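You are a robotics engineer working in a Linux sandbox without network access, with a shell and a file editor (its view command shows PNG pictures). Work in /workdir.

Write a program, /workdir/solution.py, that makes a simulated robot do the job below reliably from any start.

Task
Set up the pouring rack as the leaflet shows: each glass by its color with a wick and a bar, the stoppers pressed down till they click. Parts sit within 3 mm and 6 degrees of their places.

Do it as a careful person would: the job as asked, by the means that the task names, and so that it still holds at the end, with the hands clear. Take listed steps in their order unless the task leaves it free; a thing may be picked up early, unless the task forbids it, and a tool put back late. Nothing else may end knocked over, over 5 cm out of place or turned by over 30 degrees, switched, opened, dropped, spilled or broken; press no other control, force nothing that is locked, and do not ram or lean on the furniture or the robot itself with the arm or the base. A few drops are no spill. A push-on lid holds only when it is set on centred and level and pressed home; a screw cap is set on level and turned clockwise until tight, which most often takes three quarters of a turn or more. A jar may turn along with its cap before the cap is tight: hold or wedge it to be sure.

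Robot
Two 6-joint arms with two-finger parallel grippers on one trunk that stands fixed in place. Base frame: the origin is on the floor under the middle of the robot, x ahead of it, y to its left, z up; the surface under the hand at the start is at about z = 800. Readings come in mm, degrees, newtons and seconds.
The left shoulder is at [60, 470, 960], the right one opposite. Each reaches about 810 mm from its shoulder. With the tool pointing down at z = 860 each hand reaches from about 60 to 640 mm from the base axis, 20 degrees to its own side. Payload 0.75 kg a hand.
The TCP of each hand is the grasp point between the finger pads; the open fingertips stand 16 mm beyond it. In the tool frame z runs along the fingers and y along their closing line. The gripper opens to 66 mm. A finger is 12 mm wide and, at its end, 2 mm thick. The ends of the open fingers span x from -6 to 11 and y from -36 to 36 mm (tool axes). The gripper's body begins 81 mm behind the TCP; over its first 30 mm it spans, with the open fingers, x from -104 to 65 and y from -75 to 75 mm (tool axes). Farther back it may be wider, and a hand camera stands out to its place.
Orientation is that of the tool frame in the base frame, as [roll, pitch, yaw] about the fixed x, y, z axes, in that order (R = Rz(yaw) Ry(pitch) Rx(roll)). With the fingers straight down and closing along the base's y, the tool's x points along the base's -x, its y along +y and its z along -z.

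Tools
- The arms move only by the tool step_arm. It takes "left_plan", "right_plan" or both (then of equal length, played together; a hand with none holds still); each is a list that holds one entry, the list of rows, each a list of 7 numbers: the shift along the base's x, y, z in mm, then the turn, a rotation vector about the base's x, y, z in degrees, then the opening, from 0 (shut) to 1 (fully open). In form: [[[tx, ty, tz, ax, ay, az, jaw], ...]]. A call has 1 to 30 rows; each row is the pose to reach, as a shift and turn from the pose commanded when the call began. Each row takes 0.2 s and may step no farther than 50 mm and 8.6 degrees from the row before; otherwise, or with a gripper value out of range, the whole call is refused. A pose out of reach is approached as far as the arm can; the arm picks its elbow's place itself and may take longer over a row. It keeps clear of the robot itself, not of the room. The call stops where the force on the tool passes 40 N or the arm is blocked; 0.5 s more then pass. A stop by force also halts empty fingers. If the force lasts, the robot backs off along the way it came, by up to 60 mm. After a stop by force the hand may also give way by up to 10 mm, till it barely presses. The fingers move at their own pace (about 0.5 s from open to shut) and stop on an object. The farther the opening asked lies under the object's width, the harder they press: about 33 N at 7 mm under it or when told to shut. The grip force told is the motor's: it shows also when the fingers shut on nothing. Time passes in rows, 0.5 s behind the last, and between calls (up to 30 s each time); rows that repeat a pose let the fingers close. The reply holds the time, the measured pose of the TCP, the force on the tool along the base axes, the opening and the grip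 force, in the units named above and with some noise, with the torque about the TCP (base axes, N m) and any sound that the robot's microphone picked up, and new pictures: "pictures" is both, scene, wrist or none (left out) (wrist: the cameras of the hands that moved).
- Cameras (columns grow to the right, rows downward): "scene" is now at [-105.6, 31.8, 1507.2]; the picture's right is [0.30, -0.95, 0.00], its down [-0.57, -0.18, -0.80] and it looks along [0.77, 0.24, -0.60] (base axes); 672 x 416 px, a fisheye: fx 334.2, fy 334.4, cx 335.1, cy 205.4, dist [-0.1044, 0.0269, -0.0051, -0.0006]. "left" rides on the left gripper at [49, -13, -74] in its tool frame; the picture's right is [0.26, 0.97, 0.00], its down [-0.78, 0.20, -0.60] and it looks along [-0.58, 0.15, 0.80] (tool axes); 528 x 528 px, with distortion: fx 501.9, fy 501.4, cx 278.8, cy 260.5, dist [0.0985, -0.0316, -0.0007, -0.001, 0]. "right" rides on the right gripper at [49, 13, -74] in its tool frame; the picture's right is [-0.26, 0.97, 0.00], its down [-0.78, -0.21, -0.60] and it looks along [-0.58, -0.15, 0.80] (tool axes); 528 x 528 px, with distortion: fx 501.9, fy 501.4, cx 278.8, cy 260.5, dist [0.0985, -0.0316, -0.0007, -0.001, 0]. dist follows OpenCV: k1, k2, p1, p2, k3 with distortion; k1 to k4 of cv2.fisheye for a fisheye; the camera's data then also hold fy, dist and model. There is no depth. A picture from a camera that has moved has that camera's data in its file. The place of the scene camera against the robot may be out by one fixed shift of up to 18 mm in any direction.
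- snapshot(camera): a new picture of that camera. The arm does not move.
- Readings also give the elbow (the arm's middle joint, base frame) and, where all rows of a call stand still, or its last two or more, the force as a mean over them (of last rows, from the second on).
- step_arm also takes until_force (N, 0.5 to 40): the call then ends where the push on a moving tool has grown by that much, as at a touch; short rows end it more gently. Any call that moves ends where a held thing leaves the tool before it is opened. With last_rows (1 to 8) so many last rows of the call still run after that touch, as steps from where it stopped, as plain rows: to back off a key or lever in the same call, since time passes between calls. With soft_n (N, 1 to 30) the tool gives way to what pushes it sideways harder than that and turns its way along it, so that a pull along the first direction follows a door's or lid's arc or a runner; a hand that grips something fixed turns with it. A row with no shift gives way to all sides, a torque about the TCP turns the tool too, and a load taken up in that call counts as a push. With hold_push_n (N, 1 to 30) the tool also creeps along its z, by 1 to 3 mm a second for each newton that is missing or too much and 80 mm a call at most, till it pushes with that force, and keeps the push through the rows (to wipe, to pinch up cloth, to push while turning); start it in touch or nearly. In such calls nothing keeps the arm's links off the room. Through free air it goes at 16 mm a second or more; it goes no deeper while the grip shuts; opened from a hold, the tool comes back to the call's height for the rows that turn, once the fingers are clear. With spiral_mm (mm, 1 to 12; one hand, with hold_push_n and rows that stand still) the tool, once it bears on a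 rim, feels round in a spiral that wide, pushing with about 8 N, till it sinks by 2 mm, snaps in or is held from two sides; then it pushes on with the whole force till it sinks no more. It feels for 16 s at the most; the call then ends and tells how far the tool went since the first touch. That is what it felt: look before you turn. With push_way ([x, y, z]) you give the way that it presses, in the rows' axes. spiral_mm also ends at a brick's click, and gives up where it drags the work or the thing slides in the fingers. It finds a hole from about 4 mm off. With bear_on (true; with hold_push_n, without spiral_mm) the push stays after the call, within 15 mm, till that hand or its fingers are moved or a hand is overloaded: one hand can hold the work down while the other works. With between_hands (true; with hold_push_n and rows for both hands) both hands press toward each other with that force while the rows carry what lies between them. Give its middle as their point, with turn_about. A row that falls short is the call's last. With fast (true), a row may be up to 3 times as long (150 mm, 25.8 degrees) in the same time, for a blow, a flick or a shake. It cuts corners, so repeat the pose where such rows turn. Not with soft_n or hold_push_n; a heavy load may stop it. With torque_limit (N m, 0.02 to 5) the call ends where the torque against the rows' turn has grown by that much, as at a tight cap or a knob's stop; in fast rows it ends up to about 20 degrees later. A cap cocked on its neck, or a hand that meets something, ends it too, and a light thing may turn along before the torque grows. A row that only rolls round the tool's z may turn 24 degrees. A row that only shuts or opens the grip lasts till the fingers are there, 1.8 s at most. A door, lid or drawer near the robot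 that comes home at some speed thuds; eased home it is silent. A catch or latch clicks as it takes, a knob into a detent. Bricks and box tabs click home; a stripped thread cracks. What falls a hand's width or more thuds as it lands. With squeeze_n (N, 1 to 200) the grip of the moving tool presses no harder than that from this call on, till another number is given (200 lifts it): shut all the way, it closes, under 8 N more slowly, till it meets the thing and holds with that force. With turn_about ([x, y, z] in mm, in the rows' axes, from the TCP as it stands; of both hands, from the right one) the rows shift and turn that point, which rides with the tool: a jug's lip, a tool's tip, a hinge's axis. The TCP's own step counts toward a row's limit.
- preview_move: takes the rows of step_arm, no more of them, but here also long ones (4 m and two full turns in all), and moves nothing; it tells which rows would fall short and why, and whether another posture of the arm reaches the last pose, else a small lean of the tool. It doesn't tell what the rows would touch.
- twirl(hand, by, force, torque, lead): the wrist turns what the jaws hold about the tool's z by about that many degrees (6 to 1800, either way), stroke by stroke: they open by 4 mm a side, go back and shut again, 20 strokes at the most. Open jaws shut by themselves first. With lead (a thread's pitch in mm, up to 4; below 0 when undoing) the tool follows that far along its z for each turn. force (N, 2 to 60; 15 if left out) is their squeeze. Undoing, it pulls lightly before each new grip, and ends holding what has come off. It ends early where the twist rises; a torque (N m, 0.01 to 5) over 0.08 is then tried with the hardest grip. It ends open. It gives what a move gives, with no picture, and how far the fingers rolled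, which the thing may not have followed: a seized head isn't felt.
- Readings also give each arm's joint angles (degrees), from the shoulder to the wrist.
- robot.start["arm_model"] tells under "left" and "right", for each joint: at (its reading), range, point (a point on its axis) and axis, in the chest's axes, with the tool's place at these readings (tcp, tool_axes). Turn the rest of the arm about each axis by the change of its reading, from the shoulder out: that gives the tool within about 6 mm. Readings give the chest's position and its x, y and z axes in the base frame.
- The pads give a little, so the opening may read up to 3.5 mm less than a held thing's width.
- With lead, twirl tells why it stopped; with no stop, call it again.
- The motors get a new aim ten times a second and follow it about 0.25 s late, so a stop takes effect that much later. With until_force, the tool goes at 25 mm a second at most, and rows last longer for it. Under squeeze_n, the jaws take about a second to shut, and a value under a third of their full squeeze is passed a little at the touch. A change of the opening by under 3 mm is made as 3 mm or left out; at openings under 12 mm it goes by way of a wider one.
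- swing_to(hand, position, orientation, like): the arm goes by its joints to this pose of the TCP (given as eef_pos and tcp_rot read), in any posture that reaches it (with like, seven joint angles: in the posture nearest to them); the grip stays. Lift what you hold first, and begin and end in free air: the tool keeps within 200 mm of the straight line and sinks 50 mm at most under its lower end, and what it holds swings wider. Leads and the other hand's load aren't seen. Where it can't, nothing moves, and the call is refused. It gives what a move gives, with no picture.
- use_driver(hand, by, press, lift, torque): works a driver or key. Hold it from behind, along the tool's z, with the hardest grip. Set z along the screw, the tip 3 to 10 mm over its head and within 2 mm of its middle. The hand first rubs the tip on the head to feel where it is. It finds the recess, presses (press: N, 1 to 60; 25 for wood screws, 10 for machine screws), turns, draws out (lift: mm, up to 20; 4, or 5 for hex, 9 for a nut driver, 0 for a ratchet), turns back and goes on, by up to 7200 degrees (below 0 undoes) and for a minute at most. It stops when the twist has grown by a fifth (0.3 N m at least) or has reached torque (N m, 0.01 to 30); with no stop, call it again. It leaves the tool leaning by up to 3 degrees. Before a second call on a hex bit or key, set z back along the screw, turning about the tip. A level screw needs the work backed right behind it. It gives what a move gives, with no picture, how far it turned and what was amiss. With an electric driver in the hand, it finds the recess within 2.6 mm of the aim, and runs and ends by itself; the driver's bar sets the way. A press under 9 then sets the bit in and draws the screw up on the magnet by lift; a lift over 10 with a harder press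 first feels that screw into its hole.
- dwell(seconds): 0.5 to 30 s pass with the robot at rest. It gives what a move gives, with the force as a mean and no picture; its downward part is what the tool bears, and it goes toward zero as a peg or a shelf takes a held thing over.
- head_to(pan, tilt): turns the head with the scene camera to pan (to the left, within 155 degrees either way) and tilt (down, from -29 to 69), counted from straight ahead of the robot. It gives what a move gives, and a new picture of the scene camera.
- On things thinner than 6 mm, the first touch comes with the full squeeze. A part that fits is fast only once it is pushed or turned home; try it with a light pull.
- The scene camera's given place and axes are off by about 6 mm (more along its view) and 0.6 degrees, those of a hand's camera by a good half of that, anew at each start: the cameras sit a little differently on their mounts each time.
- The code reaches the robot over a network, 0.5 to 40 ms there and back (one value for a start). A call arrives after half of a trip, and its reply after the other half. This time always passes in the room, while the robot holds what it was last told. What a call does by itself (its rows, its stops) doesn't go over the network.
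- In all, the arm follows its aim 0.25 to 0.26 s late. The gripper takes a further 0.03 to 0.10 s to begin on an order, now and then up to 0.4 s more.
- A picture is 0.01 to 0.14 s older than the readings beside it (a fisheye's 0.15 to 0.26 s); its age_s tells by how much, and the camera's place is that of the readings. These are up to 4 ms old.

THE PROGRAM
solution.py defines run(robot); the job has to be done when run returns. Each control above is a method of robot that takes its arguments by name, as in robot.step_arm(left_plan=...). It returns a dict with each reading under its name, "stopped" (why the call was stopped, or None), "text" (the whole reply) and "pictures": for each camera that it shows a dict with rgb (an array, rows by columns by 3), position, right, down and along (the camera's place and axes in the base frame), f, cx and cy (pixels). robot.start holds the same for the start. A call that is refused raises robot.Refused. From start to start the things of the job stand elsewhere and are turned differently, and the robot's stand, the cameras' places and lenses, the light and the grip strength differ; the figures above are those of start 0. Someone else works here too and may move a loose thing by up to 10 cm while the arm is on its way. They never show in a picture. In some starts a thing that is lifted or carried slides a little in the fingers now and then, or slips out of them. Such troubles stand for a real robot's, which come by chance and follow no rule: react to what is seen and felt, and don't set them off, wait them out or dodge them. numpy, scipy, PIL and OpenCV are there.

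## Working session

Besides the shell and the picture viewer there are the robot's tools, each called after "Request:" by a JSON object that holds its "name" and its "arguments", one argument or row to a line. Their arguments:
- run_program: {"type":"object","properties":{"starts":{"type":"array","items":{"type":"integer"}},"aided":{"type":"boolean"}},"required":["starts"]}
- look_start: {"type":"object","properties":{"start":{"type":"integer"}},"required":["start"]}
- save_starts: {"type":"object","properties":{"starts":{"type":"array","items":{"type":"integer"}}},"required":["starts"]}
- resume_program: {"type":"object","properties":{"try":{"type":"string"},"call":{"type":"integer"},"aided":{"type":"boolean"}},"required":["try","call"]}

Start 0 reads:
clock: 0.0
left_eef_pos: [326.8, 134.9, 1017.6]
left_tcp_rot: [179.1, -0.7, 179.9]
left_wrist_force: [-0.4, 0.0, 0.1]
left_wrist_torque: [0.0, 0.0, 0.0]
left_grip_width: 66.0
left_grasp_force: 0.0
left_joint angles: [51.5, 14.6, 0.0, 78.9, 0.0, 87.7, 51.3]
left_elbow: [143.0, 366.1, 1235.1]
right_eef_pos: [270.8, -98.8, 1066.7]
right_tcp_rot: [-179.1, -0.7, -179.7]
right_wrist_force: [-0.1, -0.3, -0.3]
right_wrist_torque: [0.01, -0.01, 0.01]
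right_grip_width: 66.0
right_grasp_force: 0.1
right_joint angles: [60.3, 14.4, 0.0, 69.7, 0.2, 97.0, 59.9]
right_elbow: [126.0, -355.0, 1236.1]
chest position: [-0.2, -0.1, 960.1]
chest axes: [[1.0, 0.0, 0.0], [0.0, 1.0, 0.0], [0.0, 0.0, 1.0]]
head pan, tilt: [17.4, 36.6]
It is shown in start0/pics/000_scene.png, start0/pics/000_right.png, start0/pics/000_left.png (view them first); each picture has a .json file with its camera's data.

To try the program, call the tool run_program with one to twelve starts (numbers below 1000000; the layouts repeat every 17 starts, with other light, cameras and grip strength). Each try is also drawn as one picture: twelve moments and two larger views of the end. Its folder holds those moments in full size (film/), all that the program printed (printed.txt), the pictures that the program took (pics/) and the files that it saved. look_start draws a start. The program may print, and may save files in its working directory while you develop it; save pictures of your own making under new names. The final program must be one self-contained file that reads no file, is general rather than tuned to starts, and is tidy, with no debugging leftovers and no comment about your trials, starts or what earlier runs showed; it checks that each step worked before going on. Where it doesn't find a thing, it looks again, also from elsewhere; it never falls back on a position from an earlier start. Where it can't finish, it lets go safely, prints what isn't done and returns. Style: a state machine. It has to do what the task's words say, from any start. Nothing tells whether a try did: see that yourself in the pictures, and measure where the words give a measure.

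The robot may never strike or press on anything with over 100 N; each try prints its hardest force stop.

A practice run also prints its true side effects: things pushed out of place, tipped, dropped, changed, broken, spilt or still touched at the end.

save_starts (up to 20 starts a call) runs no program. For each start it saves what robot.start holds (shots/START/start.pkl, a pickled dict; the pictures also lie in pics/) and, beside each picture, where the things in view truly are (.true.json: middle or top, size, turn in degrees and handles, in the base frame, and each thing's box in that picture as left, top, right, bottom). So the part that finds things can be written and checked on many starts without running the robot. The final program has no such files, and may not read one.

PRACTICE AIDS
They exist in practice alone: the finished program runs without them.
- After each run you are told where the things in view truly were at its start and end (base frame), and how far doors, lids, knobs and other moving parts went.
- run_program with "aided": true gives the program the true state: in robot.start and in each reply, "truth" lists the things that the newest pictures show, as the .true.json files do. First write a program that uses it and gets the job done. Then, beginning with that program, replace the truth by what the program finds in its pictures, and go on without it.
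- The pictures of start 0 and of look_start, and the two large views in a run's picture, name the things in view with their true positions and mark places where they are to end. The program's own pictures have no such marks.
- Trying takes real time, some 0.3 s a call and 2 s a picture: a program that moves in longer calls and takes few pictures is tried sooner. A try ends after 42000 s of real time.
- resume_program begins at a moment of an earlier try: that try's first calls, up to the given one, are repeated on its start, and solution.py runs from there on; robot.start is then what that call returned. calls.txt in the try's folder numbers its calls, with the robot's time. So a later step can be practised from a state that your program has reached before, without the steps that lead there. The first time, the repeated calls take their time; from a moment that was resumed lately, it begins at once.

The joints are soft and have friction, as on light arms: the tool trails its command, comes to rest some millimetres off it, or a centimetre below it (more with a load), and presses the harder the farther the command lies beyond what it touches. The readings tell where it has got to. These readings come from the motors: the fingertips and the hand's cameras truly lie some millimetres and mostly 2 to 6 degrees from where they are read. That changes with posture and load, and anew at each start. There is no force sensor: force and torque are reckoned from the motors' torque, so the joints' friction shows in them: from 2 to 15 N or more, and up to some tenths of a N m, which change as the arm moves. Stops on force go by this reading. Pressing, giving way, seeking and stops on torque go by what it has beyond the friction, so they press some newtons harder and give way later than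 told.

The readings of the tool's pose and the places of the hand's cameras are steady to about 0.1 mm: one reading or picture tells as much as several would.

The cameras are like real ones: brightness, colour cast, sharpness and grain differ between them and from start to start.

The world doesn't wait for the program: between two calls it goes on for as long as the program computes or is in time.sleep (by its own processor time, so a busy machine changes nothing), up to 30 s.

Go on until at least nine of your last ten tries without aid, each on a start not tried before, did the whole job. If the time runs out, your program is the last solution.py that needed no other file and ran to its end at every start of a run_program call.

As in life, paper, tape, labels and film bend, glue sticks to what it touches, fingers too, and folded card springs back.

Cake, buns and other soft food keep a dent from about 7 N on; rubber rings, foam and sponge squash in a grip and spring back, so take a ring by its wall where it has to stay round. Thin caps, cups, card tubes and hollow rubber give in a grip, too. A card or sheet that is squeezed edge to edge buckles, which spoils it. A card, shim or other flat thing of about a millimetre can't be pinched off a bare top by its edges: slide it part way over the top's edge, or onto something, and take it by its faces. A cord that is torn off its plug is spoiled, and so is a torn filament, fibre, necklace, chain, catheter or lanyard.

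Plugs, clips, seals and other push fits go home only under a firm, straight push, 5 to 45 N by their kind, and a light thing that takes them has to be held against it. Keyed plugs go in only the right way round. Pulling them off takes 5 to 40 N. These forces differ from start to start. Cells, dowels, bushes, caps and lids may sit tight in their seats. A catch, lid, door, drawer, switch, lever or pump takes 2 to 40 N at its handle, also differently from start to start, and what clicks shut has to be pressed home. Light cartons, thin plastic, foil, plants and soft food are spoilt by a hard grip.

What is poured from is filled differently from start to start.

```bash
cd /workdir; ls -laR . | head -50; cat start0/pics/*.json; nproc; free -g; python3 -c "import cv2, scipy, numpy; print(cv2.__version__, scipy.__version__, numpy.__version__)"; pip list 2>/dev/null
```

```text
.:
total 16
drwxr-xr-x  4 agent agent 4096 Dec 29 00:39 .
drwxr-xr-x 22 root  root  4096 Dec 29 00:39 ..
drwxr-xr-x  2 agent agent 4096 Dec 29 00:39 pics
drwxr-xr-x  3 agent agent 4096 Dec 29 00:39 start0

./pics:
total 8
drwxr-xr-x 2 agent agent 4096 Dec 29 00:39 .
drwxr-xr-x 4 agent agent 4096 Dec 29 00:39 ..

./start0:
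total 12
drwxr-xr-x 3 agent agent 4096 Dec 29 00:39 .
drwxr-xr-x 4 agent agent 4096 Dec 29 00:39 ..
drwxr-xr-x 2 agent agent 4096 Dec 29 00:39 pics

./start0/pics:
total 1192
drwxr-xr-x 2 agent agent   4096 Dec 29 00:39 .
drwxr-xr-x 3 agent agent   4096 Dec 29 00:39 ..
-rw-r--r-- 1 agent agent    275 Jan  1  1970 000_left.json
-rw-r--r-- 1 agent agent 327642 Jan  1  1970 000_left.png
-rw-r--r-- 1 agent agent    276 Jan  1  1970 000_right.json
-rw-r--r-- 1 agent agent 379058 Jan  1  1970 000_right.png
-rw-r--r-- 1 agent agent    273 Jan  1  1970 000_scene.json
-rw-r--r-- 1 agent agent 491165 Jan  1  1970 000_scene.png
{"position": [280.0, 121.7, 1091.8], "right": [-0.2546, 0.9668, 0.0184], "down": [0.7831, 0.1951, 0.5906], "along": [0.5673, 0.1647, -0.8068], "f": 501.9, "cx": 278.8, "cy": 260.5, "fy": 501.4, "dist": [0.0985, -0.0316, -0.0007, -0.001, 0], "model": "radial", "age_s": 0.099}{"position": [224.4, -85.5, 1140.8], "right": [0.2494, 0.9682, -0.019], "down": [0.7842, -0.1905, 0.5907], "along": [0.5683, -0.1622, -0.8067], "f": 501.9, "cx": 278.8, "cy": 260.5, "fy": 501.4, "dist": [0.0985, -0.0316, -0.0007, -0.001, 0], "model": "radial", "age_s": 0.092}{"position": [-105.6, 31.8, 1507.2], "right": [0.2993, -0.9542, 0.0], "down": [-0.5689, -0.1785, -0.8028], "along": [0.766, 0.2403, -0.5962], "f": 334.2, "cx": 335.1, "cy": 205.4, "fy": 334.4, "dist": [-0.1044, 0.0269, -0.0051, -0.0006], "model": "fisheye", "age_s": 0.176}2
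               total        used        free      shared  buff/cache   available
Mem:               3           0           3           0           0           3
Swap:              0           0           0
4.12.0 1.16.1 2.3.5
```

View /workdir/start0/pics/000_scene.png

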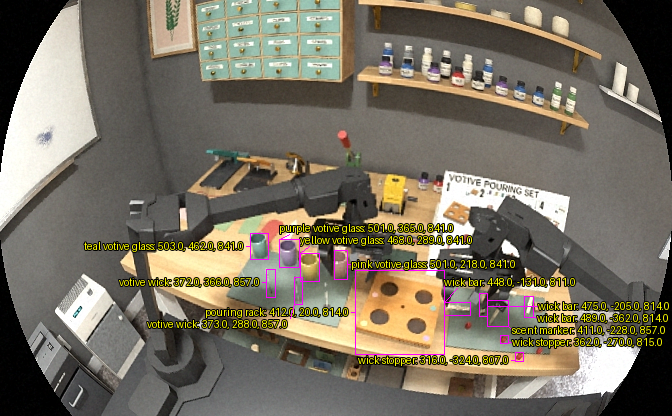

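View /workdir/start0/pics/000_right.png

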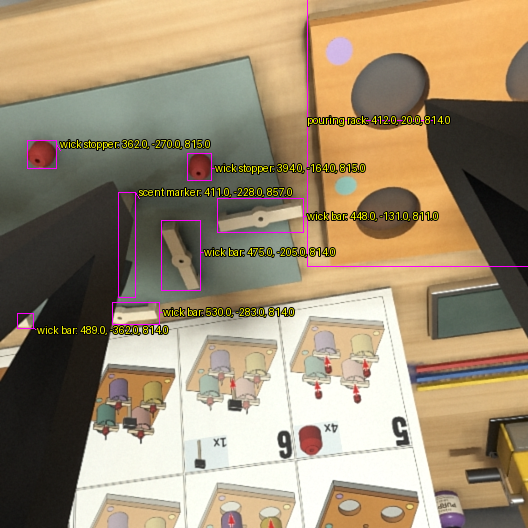

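View /workdir/start0/pics/000_left.png

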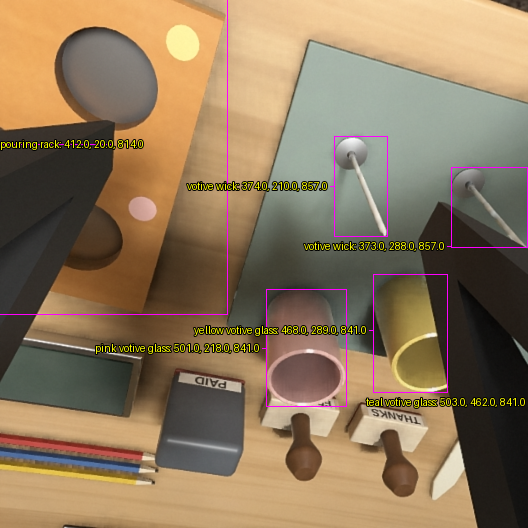

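Request:
{"name": "save_starts", "arguments": {
  "starts": [0,1,2,3,4,5,6,7,8,9,10,11,12,13,14,15,16]
}}

```text
shots/0: start.pkl, pics/000_scene.true.json, pics/000_right.true.json, pics/000_left.true.json
shots/1: start.pkl, pics/000_scene.true.json, pics/000_right.true.json, pics/000_left.true.json
shots/2: start.pkl, pics/000_scene.true.json, pics/000_right.true.json, pics/000_left.true.json
shots/3: start.pkl, pics/000_scene.true.json, pics/000_right.true.json, pics/000_left.true.json
shots/4: start.pkl, pics/000_scene.true.json, pics/000_right.true.json, pics/000_left.true.json
shots/5: start.pkl, pics/000_scene.true.json, pics/000_right.true.json, pics/000_left.true.json
shots/6: start.pkl, pics/000_scene.true.json, pics/000_right.true.json, pics/000_left.true.json
shots/7: start.pkl, pics/000_scene.true.json, pics/000_right.true.json, pics/000_left.true.json
shots/8: start.pkl, pics/000_scene.true.json, pics/000_right.true.json, pics/000_left.true.json
shots/9: start.pkl, pics/000_scene.true.json, pics/000_right.true.json, pics/000_left.true.json
shots/10: start.pkl, pics/000_scene.true.json, pics/000_right.true.json, pics/000_left.true.json
shots/11: start.pkl, pics/000_scene.true.json, pics/000_right.true.json, pics/000_left.true.json
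shots/12: start.pkl, pics/000_scene.true.json, pics/000_right.true.json, pics/000_left.true.json
shots/13: start.pkl, pics/000_scene.true.json, pics/000_right.true.json, pics/000_left.true.json
shots/14: start.pkl, pics/000_scene.true.json, pics/000_right.true.json, pics/000_left.true.json
shots/15: start.pkl, pics/000_scene.true.json, pics/000_right.true.json, pics/000_left.true.json
shots/16: start.pkl, pics/000_scene.true.json, pics/000_right.true.json, pics/000_left.true.json
```

Request:
{"name": "look_start", "arguments": {
  "start": 1
}}

```text
clock: 0.0
left_eef_pos: [350.0, 47.6, 1014.4]
left_tcp_rot: [178.8, -0.8, 179.7]
left_wrist_force: [0.0, 0.7, 0.2]
left_wrist_torque: [0.0, -0.05, 0.03]
left_grip_width: 66.0
left_grasp_force: 0.0
left_joint angles: [55.5, 34.8, 0.0, 47.2, 0.0, 99.4, 55.1]
left_elbow: [185.0, 289.0, 1172.1]
right_eef_pos: [296.9, -192.9, 1097.5]
right_tcp_rot: [-179.1, -0.7, -179.9]
right_wrist_force: [0.1, 0.2, -0.1]
right_wrist_torque: [-0.05, -0.02, -0.03]
right_grip_width: 66.0
right_grasp_force: 0.1
right_joint angles: [49.5, 2.3, 0.0, 80.1, 0.0, 98.8, 49.3]
right_elbow: [106.0, -415.9, 1257.0]
chest position: [0.1, -0.0, 960.2]
chest axes: [[1.0, -0.0002, 0.0], [0.0002, 1.0, 0.0], [0.0, 0.0, 1.0]]
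head pan, tilt: [-15.4, 43.0]
pictures: runs/002_start1/pics/000_scene.png, runs/002_start1/pics/000_right.png, runs/002_start1/pics/000_left.png
```

```bash
cd /workdir; ls shots/0/pics; cat shots/0/pics/000_scene.true.json; echo; python3 -c "
import pickle
d=pickle.load(open('shots/0/start.pkl','rb'))
for k,v in d.items():
    if k=='pictures':
        for c,p in v.items(): print(c,{kk:(vv if kk!='rgb' else vv.shape) for kk,vv in p.items()})
    else: print(k, repr(v))
"
```

```text
000_left.json
000_left.png
000_left.true.json
000_right.json
000_right.png
000_right.true.json
000_scene.json
000_scene.png
000_scene.true.json
{"time_s": 0.0, "things": [{"name": "pouring rack", "centre": [412.0, 20.0, 814.0], "size": [190.0, 190.0, 28.0], "yaw": -94.0, "tilt": 0, "foot_top_z": [800.0, 828.0], "box": [355, 270, 444, 354]}, {"name": "pink votive glass", "centre": [501.0, 218.0, 841.0], "size": [50.0, 50.0, 65.0], "yaw": -75.0, "tilt": 0, "foot_top_z": [808.0, 873.0], "box": [334, 250, 347, 279]}, {"name": "wick bar", "centre": [448.0, -131.0, 811.0], "size": [68.0, 16.0, 12.0], "yaw": -94.0, "tilt": 6, "foot_top_z": [801.0, 821.0], "box": [444, 302, 470, 315]}, {"name": "teal votive glass", "centre": [503.0, 462.0, 841.0], "size": [50.0, 50.0, 65.0], "yaw": 114.0, "tilt": 0, "foot_top_z": [808.0, 873.0], "box": [250, 233, 268, 259]}, {"name": "votive wick", "centre": [372.0, 366.0, 857.0], "size": [20.0, 20.0, 99.0], "yaw": -89.0, "tilt": 0, "foot_top_z": [808.0, 907.0], "box": [266, 269, 275, 297]}, {"name": "wick bar", "centre": [475.0, -205.0, 814.0], "size": [68.0, 16.0, 12.0], "yaw": 0.0, "tilt": 0, "foot_top_z": [808.0, 820.0], "box": [479, 293, 487, 316]}, {"name": "yellow votive glass", "centre": [468.0, 289.0, 841.0], "size": [50.0, 50.0, 65.0], "yaw": -89.0, "tilt":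 0, "foot_top_z": [808.0, 873.0], "box": [300, 253, 319, 281]}, {"name": "votive wick", "centre": [373.0, 288.0, 857.0], "size": [20.0, 20.0, 99.0], "yaw": -89.0, "tilt": 0, "foot_top_z": [808.0, 907.0], "box": [294, 277, 302, 304]}, {"name": "wick bar", "centre": [530.0, -283.0, 814.0], "size": [68.0, 16.0, 12.0], "yaw": -95.0, "tilt": 0, "foot_top_z": [808.0, 820.0]}, {"name": "purple votive glass", "centre": [501.0, 365.0, 841.0], "size": [50.0, 50.0, 65.0], "yaw": -116.0, "tilt": 0, "foot_top_z": [808.0, 873.0], "box": [279, 239, 299, 267]}, {"name": "votive wick", "centre": [374.0, 210.0, 857.0], "size": [20.0, 20.0, 99.0], "yaw": -89.0, "tilt": 0, "foot_top_z": [808.0, 907.0]}, {"name": "wick bar", "centre": [489.0, -362.0, 814.0], "size": [68.0, 16.0, 12.0], "yaw": -18.0, "tilt": 0, "foot_top_z": [808.0, 820.0], "box": [524, 296, 533, 317]}, {"name": "scent marker", "centre": [411.0, -228.0, 857.0], "size": [34.0, 12.0, 99.0], "yaw": 51.0, "tilt": 0, "foot_top_z": [808.0, 907.0], "box": [487, 300, 508, 326]}, {"name": "wick stopper", "centre": [394.0, -164.0, 815.0], "size": [16.0, 16.0, 15.0], "yaw": 47.0, "tilt": 0, "foot_top_z": [808.0, 823.0]}, {"name": "wick stopper", "centre": [362.0, -270.0, 815.0], "size": [16.0, 16.0, 15.0], "yaw": -132.0, "tilt": 0, "foot_top_z": [808.0, 823.0], "box": [500, 335, 508, 343]}, {"name": "wick stopper", "centre": [316.0, -324.0, 807.0], "size": [16.0, 16.0, 15.0], "yaw": -59.0, "tilt": 0, "foot_top_z": [800.0, 815.0], "box": [515, 352, 523, 361]}]}
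stopped None
text 'clock: 0.0\nleft_eef_pos: [326.8, 134.9, 1017.6]\nleft_tcp_rot: [179.1, -0.7, 179.9]\nleft_wrist_force: [-0.4, 0.0, 0.1]\nleft_wrist_torque: [0.0, 0.0, 0.0]\nleft_grip_width: 66.0\nleft_grasp_force: 0.0\nleft_joint angles: [51.5, 14.6, 0.0, 78.9, 0.0, 87.7, 51.3]\nleft_elbow: [143.0, 366.1, 1235.1]\nright_eef_pos: [270.8, -98.8, 1066.7]\nright_tcp_rot: [-179.1, -0.7, -179.7]\nright_wrist_force: [-0.1, -0.3, -0.3]\nright_wrist_torque: [0.01, -0.01, 0.01]\nright_grip_width: 66.0\nright_grasp_force: 0.1\nright_joint angles: [60.3, 14.4, 0.0, 69.7, 0.2, 97.0, 59.9]\nright_elbow: [126.0, -355.0, 1236.1]\nchest position: [-0.2, -0.1, 960.1]\nchest axes: [[1.0, 0.0, 0.0], [0.0, 1.0, 0.0], [0.0, 0.0, 1.0]]\nhead pan, tilt: [17.4, 36.6]'
clock 0.0
left_eef_pos [326.8, 134.9, 1017.6]
left_tcp_rot [179.1, -0.7, 179.9]
left_wrist_force [-0.4, 0.0, 0.1]
left_wrist_torque [0.0, 0.0, 0.0]
left_grip_width 66.0
left_grasp_force 0.0
left_joint angles [51.5, 14.6, 0.0, 78.9, 0.0, 87.7, 51.3]
left_elbow [143.0, 366.1, 1235.1]
right_eef_pos [270.8, -98.8, 1066.7]
right_tcp_rot [-179.1, -0.7, -179.7]
right_wrist_force [-0.1, -0.3, -0.3]
right_wrist_torque [0.01, -0.01, 0.01]
right_grip_width 66.0
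right_grasp_force 0.1
right_joint angles [60.3, 14.4, 0.0, 69.7, 0.2, 97.0, 59.9]
right_elbow [126.0, -355.0, 1236.1]
chest position [-0.2, -0.1, 960.1]
chest axes [[1.0, 0.0, 0.0], [0.0, 1.0, 0.0], [0.0, 0.0, 1.0]]
head pan, tilt [17.4, 36.6]
scene {'position': array([-105.6,   31.8, 1507.2]), 'right': array([ 0.2993, -0.9542,  0.    ]), 'down': array([-0.5689, -0.1785, -0.8028]), 'along': array([ 0.766 ,  0.2403, -0.5962]), 'f': 334.2, 'cx': 335.1, 'cy': 205.4, 'fy': 334.4, 'dist': array([-0.1044,  0.0269, -0.0051, -0.0006]), 'model': 'fisheye', 'age_s': 0.176, 'rgb': (416, 672, 3)}
right {'position': array([ 224.4,  -85.5, 1140.8]), 'right': array([ 0.2494,  0.9682, -0.019 ]), 'down': array([ 0.7842, -0.1905,  0.5907]), 'along': array([ 0.5683, -0.1622, -0.8067]), 'f': 501.9, 'cx': 278.8, 'cy': 260.5, 'fy': 501.4, 'dist': array([ 0.0985, -0.0316, -0.0007, -0.001 ,  0.    ]), 'model': 'radial', 'age_s': 0.092, 'rgb': (528, 528, 3)}
left {'position': array([ 280. ,  121.7, 1091.8]), 'right': array([-0.2546,  0.9668,  0.0184]), 'down': array([0.7831, 0.1951, 0.5906]), 'along': array([ 0.5673,  0.1647, -0.8068]), 'f': 501.9, 'cx': 278.8, 'cy': 260.5, 'fy': 501.4, 'dist': array([ 0.0985, -0.0316, -0.0007, -0.001 ,  0.    ]), 'model': 'radial', 'age_s': 0.099, 'rgb': (528, 528, 3)}
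arm_model {'left': {'at': [51.48, 14.58, 0.0, 78.91, -0.02, 87.68, 51.3], 'range': [[-175.0, 175.0], [-104.0, 70.0], [0.0, 0.0], [2.0, 178.0], [-175.0, 175.0], [-105.0, 126.0], [-175.0, 175.0]], 'point': [[60.0, 470.0, -48.0], [60.0, 470.0, 0.0], [60.0, 470.0, 0.0], [142.9, 365.8, 275.4], [267.2, 209.6, 263.2], [329.4, 131.5, 257.1], [328.1, 133.2, 152.3]], 'axis': [[0.0, 0.0, -1.0], [0.7824, 0.6227, 0.0], [0.0, 0.0, 0.0], [0.7824, 0.6227, 0.0], [-0.6216, 0.781, 0.0609], [0.7825, 0.6227, 0.0003], [0.0126, -0.0163, 0.9998]], 'slides': [False, False, False, False, False, False, False], 'tcp': [326.9, 134.8, 57.4], 'tool_axes': [[-0.9999, 0.0023, 0.0118], [0.0025, 0.9999, 0.0162], [-0.0118, 0.0163, -0.9998]]}, 'right': {'at': [60.3, 14.44, 0.0, 69.66, 0.18, 97.05, 59.95], 'range': [[-175.0, 175.0], [-104.0, 70.0], [0.0, 0.0], [2.0, 178.0], [-175.0, 175.0], [-105.0, 126.0], [-175.0, 175.0]], 'point': [[60.0, -470.0, -48.1], [60.0, -470.0, 0.0], [60.0, -470.0, 0.0], [125.6, -354.9, 275.7], [224.2, -182.1, 296.2], [273.5, -95.7, 306.5], [272.2, -97.4, 201.8]], 'axis': [[0.0, 0.0, 1.0], [-0.8686, 0.4955, 0.0], [0.0, 0.0, 0.0], [-0.8686, 0.4955, 0.0], [0.4929, 0.864, 0.1028], [-0.8688, 0.4952, 0.0031], [-0.0126, -0.0158, -0.9998]], 'slides': [False, False, False, False, False, False, False], 'tcp': [271.0, -98.9, 106.8], 'tool_axes': [[-0.9999, -0.0056, 0.0119], [-0.0057, 0.9999, -0.0157], [-0.0118, -0.0158, -0.9998]]}}
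```

View /workdir/runs/002_start1/pics/000_scene.png

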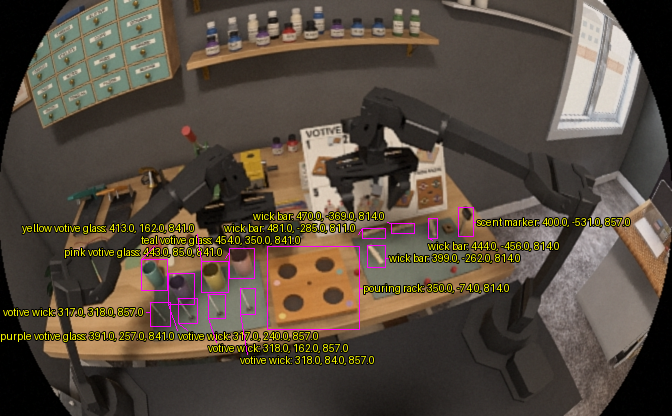

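```bash
cd /workdir; mkdir -p tmp; python3 -c "
import json,glob
for s in range(17):
    seen={}
    for c in ['scene','left','right']:
        for t in json.load(open(f'shots/{s}/pics/000_{c}.true.json'))['things']:
            seen[(t['name'],tuple(t['centre']))]=t
    print('start',s)
    for k in sorted(seen): 
        t=seen[k]; print('   ',t['name'],t['centre'],t['size'],t['yaw'],t['tilt'],t['foot_top_z'])
" > tmp/truth_all.txt; head -130 tmp/truth_all.txt
python3 -c "
from PIL import Image
for g,(a,b) in enumerate([(0,6),(6,12),(12,17)]):
    im=Image.new('RGB',(672*2,416*3))
    for i,s in enumerate(range(a,b)):
        im.paste(Image.open(f'shots/{s}/pics/000_scene.png'),((i%2)*672,(i//2)*416))
    im.save(f'tmp/scenes{g}.png')
"
```

```text
start 0
    pink votive glass [501.0, 218.0, 841.0] [50.0, 50.0, 65.0] -75.0 0 [808.0, 873.0]
    pouring rack [412.0, 20.0, 814.0] [190.0, 190.0, 28.0] -94.0 0 [800.0, 828.0]
    purple votive glass [501.0, 365.0, 841.0] [50.0, 50.0, 65.0] -116.0 0 [808.0, 873.0]
    scent marker [411.0, -228.0, 857.0] [34.0, 12.0, 99.0] 51.0 0 [808.0, 907.0]
    teal votive glass [503.0, 462.0, 841.0] [50.0, 50.0, 65.0] 114.0 0 [808.0, 873.0]
    votive wick [372.0, 366.0, 857.0] [20.0, 20.0, 99.0] -89.0 0 [808.0, 907.0]
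    votive wick [373.0, 288.0, 857.0] [20.0, 20.0, 99.0] -89.0 0 [808.0, 907.0]
    votive wick [374.0, 210.0, 857.0] [20.0, 20.0, 99.0] -89.0 0 [808.0, 907.0]
    wick bar [448.0, -131.0, 811.0] [68.0, 16.0, 12.0] -94.0 6 [801.0, 821.0]
    wick bar [475.0, -205.0, 814.0] [68.0, 16.0, 12.0] 0.0 0 [808.0, 820.0]
    wick bar [489.0, -362.0, 814.0] [68.0, 16.0, 12.0] -18.0 0 [808.0, 820.0]
    wick bar [530.0, -283.0, 814.0] [68.0, 16.0, 12.0] -95.0 0 [808.0, 820.0]
    wick stopper [316.0, -324.0, 807.0] [16.0, 16.0, 15.0] -59.0 0 [800.0, 815.0]
    wick stopper [362.0, -270.0, 815.0] [16.0, 16.0, 15.0] -132.0 0 [808.0, 823.0]
    wick stopper [394.0, -164.0, 815.0] [16.0, 16.0, 15.0] 47.0 0 [808.0, 823.0]
    yellow votive glass [468.0, 289.0, 841.0] [50.0, 50.0, 65.0] -89.0 0 [808.0, 873.0]
start 1
    pink votive glass [443.0, 85.0, 841.0] [50.0, 50.0, 65.0] 18.0 0 [808.0, 873.0]
    pouring rack [350.0, -74.0, 814.0] [190.0, 190.0, 28.0] -92.0 0 [800.0, 828.0]
    purple votive glass [391.0, 257.0, 841.0] [50.0, 50.0, 65.0] 107.0 0 [808.0, 873.0]
    scent marker [400.0, -531.0, 857.0] [34.0, 12.0, 99.0] -180.0 0 [808.0, 907.0]
    teal votive glass [454.0, 350.0, 841.0] [50.0, 50.0, 65.0] -122.0 0 [808.0, 873.0]
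    votive wick [317.0, 240.0, 857.0] [20.0, 20.0, 99.0] -90.0 0 [808.0, 907.0]
    votive wick [317.0, 318.0, 857.0] [20.0, 20.0, 99.0] -90.0 0 [808.0, 907.0]
    votive wick [318.0, 84.0, 857.0] [20.0, 20.0, 99.0] -90.0 0 [808.0, 907.0]
    votive wick [318.0, 162.0, 857.0] [20.0, 20.0, 99.0] -90.0 0 [808.0, 907.0]
    wick bar [399.0, -262.0, 814.0] [68.0, 16.0, 12.0] 11.0 0 [808.0, 820.0]
    wick bar [444.0, -456.0, 814.0] [68.0, 16.0, 12.0] 165.0 0 [808.0, 820.0]
    wick bar [470.0, -369.0, 814.0] [68.0, 16.0, 12.0] 92.0 0 [808.0, 820.0]
    wick bar [481.0, -285.0, 811.0] [68.0, 16.0, 12.0] -79.0 8 [800.0, 821.0]
    wick stopper [277.0, -360.0, 815.0] [16.0, 16.0, 15.0] -134.0 0 [808.0, 823.0]
    wick stopper [365.0, -201.0, 807.0] [16.0, 16.0, 15.0] 130.0 0 [800.0, 815.0]
    yellow votive glass [413.0, 162.0, 841.0] [50.0, 50.0, 65.0] -90.0 0 [808.0, 873.0]
start 2
    pink votive glass [430.0, 205.0, 841.0] [50.0, 50.0, 65.0] -84.0 0 [808.0, 873.0]
    pouring rack [367.0, 32.0, 814.0] [190.0, 190.0, 28.0] -89.0 0 [800.0, 828.0]
    purple votive glass [442.0, 366.0, 841.0] [50.0, 50.0, 65.0] 30.0 0 [808.0, 873.0]
    scent marker [373.0, -248.0, 857.0] [34.0, 12.0, 99.0] 37.0 0 [808.0, 907.0]
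    teal votive glass [432.0, 478.0, 841.0] [50.0, 50.0, 65.0] -38.0 0 [808.0, 873.0]
    votive wick [310.0, 427.0, 857.0] [20.0, 20.0, 99.0] -84.0 0 [808.0, 907.0]
    votive wick [318.0, 350.0, 857.0] [20.0, 20.0, 99.0] -84.0 0 [808.0, 907.0]
    votive wick [327.0, 272.0, 857.0] [20.0, 20.0, 99.0] -84.0 0 [808.0, 907.0]
    votive wick [335.0, 195.0, 857.0] [20.0, 20.0, 99.0] -84.0 0 [808.0, 907.0]
    wick bar [386.0, -128.0, 814.0] [68.0, 16.0, 12.0] -1.0 0 [808.0, 820.0]
    wick bar [395.0, -306.0, 814.0] [68.0, 16.0, 12.0] -7.0 0 [808.0, 820.0]
    wick bar [420.0, -384.0, 814.0] [68.0, 16.0, 12.0] 8.0 0 [808.0, 820.0]
    wick bar [435.0, -223.0, 814.0] [68.0, 16.0, 12.0] -83.0 0 [808.0, 820.0]
    wick stopper [275.0, -246.0, 815.0] [16.0, 16.0, 15.0] -119.0 0 [808.0, 823.0]
    wick stopper [324.0, -206.0, 815.0] [16.0, 16.0, 15.0] 18.0 0 [808.0, 823.0]
    yellow votive glass [421.0, 283.0, 841.0] [50.0, 50.0, 65.0] -84.0 0 [808.0, 873.0]
start 3
    pink votive glass [480.0, 199.0, 841.0] [50.0, 50.0, 65.0] 107.0 0 [808.0, 873.0]
    pouring rack [374.0, 25.0, 814.0] [190.0, 190.0, 28.0] -87.0 0 [800.0, 828.0]
    purple votive glass [452.0, 362.0, 841.0] [50.0, 50.0, 65.0] -91.0 0 [808.0, 873.0]
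    scent marker [352.0, -158.0, 857.0] [34.0, 12.0, 99.0] 132.0 0 [808.0, 907.0]
    teal votive glass [449.0, 442.0, 841.0] [50.0, 50.0, 65.0] 109.0 0 [808.0, 873.0]
    votive wick [323.0, 426.0, 857.0] [20.0, 20.0, 99.0] -88.0 0 [808.0, 907.0]
    votive wick [326.0, 348.0, 857.0] [20.0, 20.0, 99.0] -88.0 0 [808.0, 907.0]
    votive wick [329.0, 271.0, 857.0] [20.0, 20.0, 99.0] -88.0 0 [808.0, 907.0]
    votive wick [333.0, 193.0, 857.0] [20.0, 20.0, 99.0] -88.0 0 [808.0, 907.0]
    wick bar [418.0, -123.0, 811.0] [68.0, 16.0, 12.0] 124.0 9 [800.0, 822.0]
    wick bar [425.0, -265.0, 814.0] [68.0, 16.0, 12.0] 0.0 0 [808.0, 820.0]
    wick bar [425.0, -205.0, 814.0] [68.0, 16.0, 12.0] 0.0 0 [808.0, 820.0]
    wick bar [453.0, -343.0, 814.0] [68.0, 16.0, 12.0] -168.0 0 [808.0, 820.0]
    wick stopper [289.0, -200.0, 815.0] [16.0, 16.0, 15.0] 86.0 0 [808.0, 823.0]
    wick stopper [322.0, -116.0, 815.0] [16.0, 16.0, 15.0] -90.0 0 [808.0, 823.0]
    yellow votive glass [424.0, 275.0, 841.0] [50.0, 50.0, 65.0] -88.0 0 [808.0, 873.0]
start 4
    bar board [430.0, -420.0, 810.0] [320.0, 205.0, 20.0] -90.0 0 [800.0, 820.0]
    glass board [412.0, 162.0, 804.0] [320.0, 205.0, 8.0] -87.0 0 [800.0, 808.0]
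    pink votive glass [491.0, 39.0, 841.0] [50.0, 50.0, 65.0] -77.0 0 [808.0, 873.0]
    pouring rack [430.0, -130.0, 814.0] [190.0, 190.0, 28.0] -90.0 0 [800.0, 828.0]
    purple votive glass [451.0, 220.0, 841.0] [50.0, 50.0, 65.0] -106.0 0 [808.0, 873.0]
    scent marker [389.0, -431.0, 857.0] [34.0, 12.0, 99.0] -38.0 0 [808.0, 907.0]
    teal votive glass [502.0, 310.0, 841.0] [50.0, 50.0, 65.0] 89.0 0 [808.0, 873.0]
    votive wick [357.0, 277.0, 857.0] [20.0, 20.0, 99.0] -87.0 0 [808.0, 907.0]
    votive wick [361.0, 199.0, 857.0] [20.0, 20.0, 99.0] -87.0 0 [808.0, 907.0]
    votive wick [364.0, 121.0, 857.0] [20.0, 20.0, 99.0] -87.0 0 [808.0, 907.0]
    votive wick [368.0, 43.0, 857.0] [20.0, 20.0, 99.0] -87.0 0 [808.0, 907.0]
    wick bar [474.0, -272.0, 811.0] [68.0, 16.0, 12.0] -52.0 9 [800.0, 822.0]
    wick bar [475.0, -475.0, 814.0] [68.0, 16.0, 12.0] 0.0 0 [808.0, 820.0]
    wick bar [475.0, -355.0, 814.0] [68.0, 16.0, 12.0] 0.0 0 [808.0, 820.0]
    wick bar [511.0, -424.0, 814.0] [68.0, 16.0, 12.0] 137.0 0 [808.0, 820.0]
    yellow votive glass [459.0, 126.0, 841.0] [50.0, 50.0, 65.0] -87.0 0 [808.0, 873.0]
start 5
    pink votive glass [513.0, 178.0, 841.0] [50.0, 50.0, 65.0] -47.0 0 [808.0, 873.0]
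    pouring rack [430.0, 20.0, 814.0] [190.0, 190.0, 28.0] -90.0 0 [800.0, 828.0]
    purple votive glass [470.0, 354.0, 841.0] [50.0, 50.0, 65.0] -87.0 0 [808.0, 873.0]
    scent marker [484.0, -106.0, 849.0] [34.0, 12.0, 99.0] 124.0 0 [800.0, 899.0]
    teal votive glass [486.0, 448.0, 841.0] [50.0, 50.0, 65.0] -152.0 0 [808.0, 873.0]
    votive wick [371.0, 427.0, 857.0] [20.0, 20.0, 99.0] -87.0 0 [808.0, 907.0]
    votive wick [375.0, 349.0, 857.0] [20.0, 20.0, 99.0] -87.0 0 [808.0, 907.0]
    votive wick [380.0, 271.0, 857.0] [20.0, 20.0, 99.0] -87.0 0 [808.0, 907.0]
    votive wick [384.0, 193.0, 857.0] [20.0, 20.0, 99.0] -87.0 0 [808.0, 907.0]
    wick bar [454.0, -221.0, 814.0] [68.0, 16.0, 12.0] -172.0 0 [808.0, 820.0]
    wick bar [460.0, -175.0, 814.0] [68.0, 16.0, 12.0] -9.0 0 [808.0, 820.0]
    wick bar [474.0, -367.0, 814.0] [68.0, 16.0, 12.0] 163.0 0 [808.0, 820.0]
    wick bar [479.0, -292.0, 814.0] [68.0, 16.0, 12.0] -3.0 0 [808.0, 820.0]
    wick stopper [329.0, -101.0, 807.0] [16.0, 16.0, 15.0] 36.0 0 [800.0, 815.0]
    wick stopper [335.0, -226.0, 815.0] [16.0, 16.0, 15.0] 131.0 0 [808.0, 823.0]
    yellow votive glass [461.0, 280.0, 841.0] [50.0, 50.0, 65.0] 151.0 0 [808.0, 873.0]
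start 6
    pink votive glass [481.0, 104.0, 841.0] [50.0, 50.0, 65.0] 177.0 0 [808.0, 873.0]
    pouring rack [420.0, -74.0, 814.0] [190.0, 190.0, 28.0] 7.0 0 [800.0, 828.0]
    purple votive glass [452.0, 261.0, 841.0] [50.0, 50.0, 65.0] -88.0 0 [808.0, 873.0]
    scent marker [329.0, -327.0, 857.0] [34.0, 12.0, 99.0] 64.0 0 [808.0, 907.0]
    teal votive glass [495.0, 348.0, 841.0] [50.0, 50.0, 65.0] 151.0 0 [808.0, 873.0]
    votive wick [354.0, 335.0, 857.0] [20.0, 20.0, 99.0] -88.0 0 [808.0, 907.0]
    votive wick [357.0, 257.0, 857.0] [20.0, 20.0, 99.0] -88.0 0 [808.0, 907.0]
    votive wick [360.0, 180.0, 857.0] [20.0, 20.0, 99.0] -88.0 0 [808.0, 907.0]
    votive wick [364.0, 102.0, 857.0] [20.0, 20.0, 99.0] -88.0 0 [808.0, 907.0]
    wick bar [424.0, -431.0, 814.0] [68.0, 16.0, 12.0] -118.0 0 [808.0, 820.0]
    wick bar [472.0, -356.0, 814.0] [68.0, 16.0, 12.0] -1.0 0 [808.0, 820.0]
    wick bar [487.0, -212.0, 814.0] [68.0, 16.0, 12.0] -10.0 0 [808.0, 820.0]
    wick bar [509.0, -312.0, 811.0] [68.0, 16.0, 12.0] -167.0 6 [801.0, 821.0]
    wick stopper [305.0, -241.0, 807.0] [16.0, 16.0, 15.0] -147.0 90 [797.0, 818.0]
    wick stopper [343.0, -280.0, 815.0] [16.0, 16.0, 15.0] 42.0 0 [808.0, 823.0]
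    yellow votive glass [455.0, 183.0, 841.0] [50.0, 50.0, 65.0] -88.0 0 [808.0, 873.0]
start 7
    pink votive glass [519.0, 66.0, 841.0] [50.0, 50.0, 65.0] 165.0 0 [808.0, 873.0]
    pouring rack [435.0, -131.0, 814.0] [190.0, 190.0, 28.0] -91.0 0 [800.0, 828.0]
    purple votive glass [460.0, 246.0, 841.0] [50.0, 50.0, 65.0] -84.0 0 [808.0, 873.0]
    scent marker [414.0, -549.0, 857.0] [34.0, 12.0, 99.0] -127.0 0 [808.0, 907.0]
    teal votive glass [436.0, 325.0, 841.0] [50.0, 50.0, 65.0] 56.0 0 [808.0, 873.0]
    votive wick [358.0, 313.0, 857.0] [20.0, 20.0, 99.0] -84.0 0 [808.0, 907.0]
    votive wick [366.0, 235.0, 857.0] [20.0, 20.0, 99.0] -84.0 0 [808.0, 907.0]
    votive wick [375.0, 158.0, 857.0] [20.0, 20.0, 99.0] -84.0 0 [808.0, 907.0]
    votive wick [383.0, 80.0, 857.0] [20.0, 20.0, 99.0] -84.0 0 [808.0, 907.0]
    wick bar [457.0, -440.0, 814.0] [68.0, 16.0, 12.0] 73.0 0 [808.0, 820.0]
```

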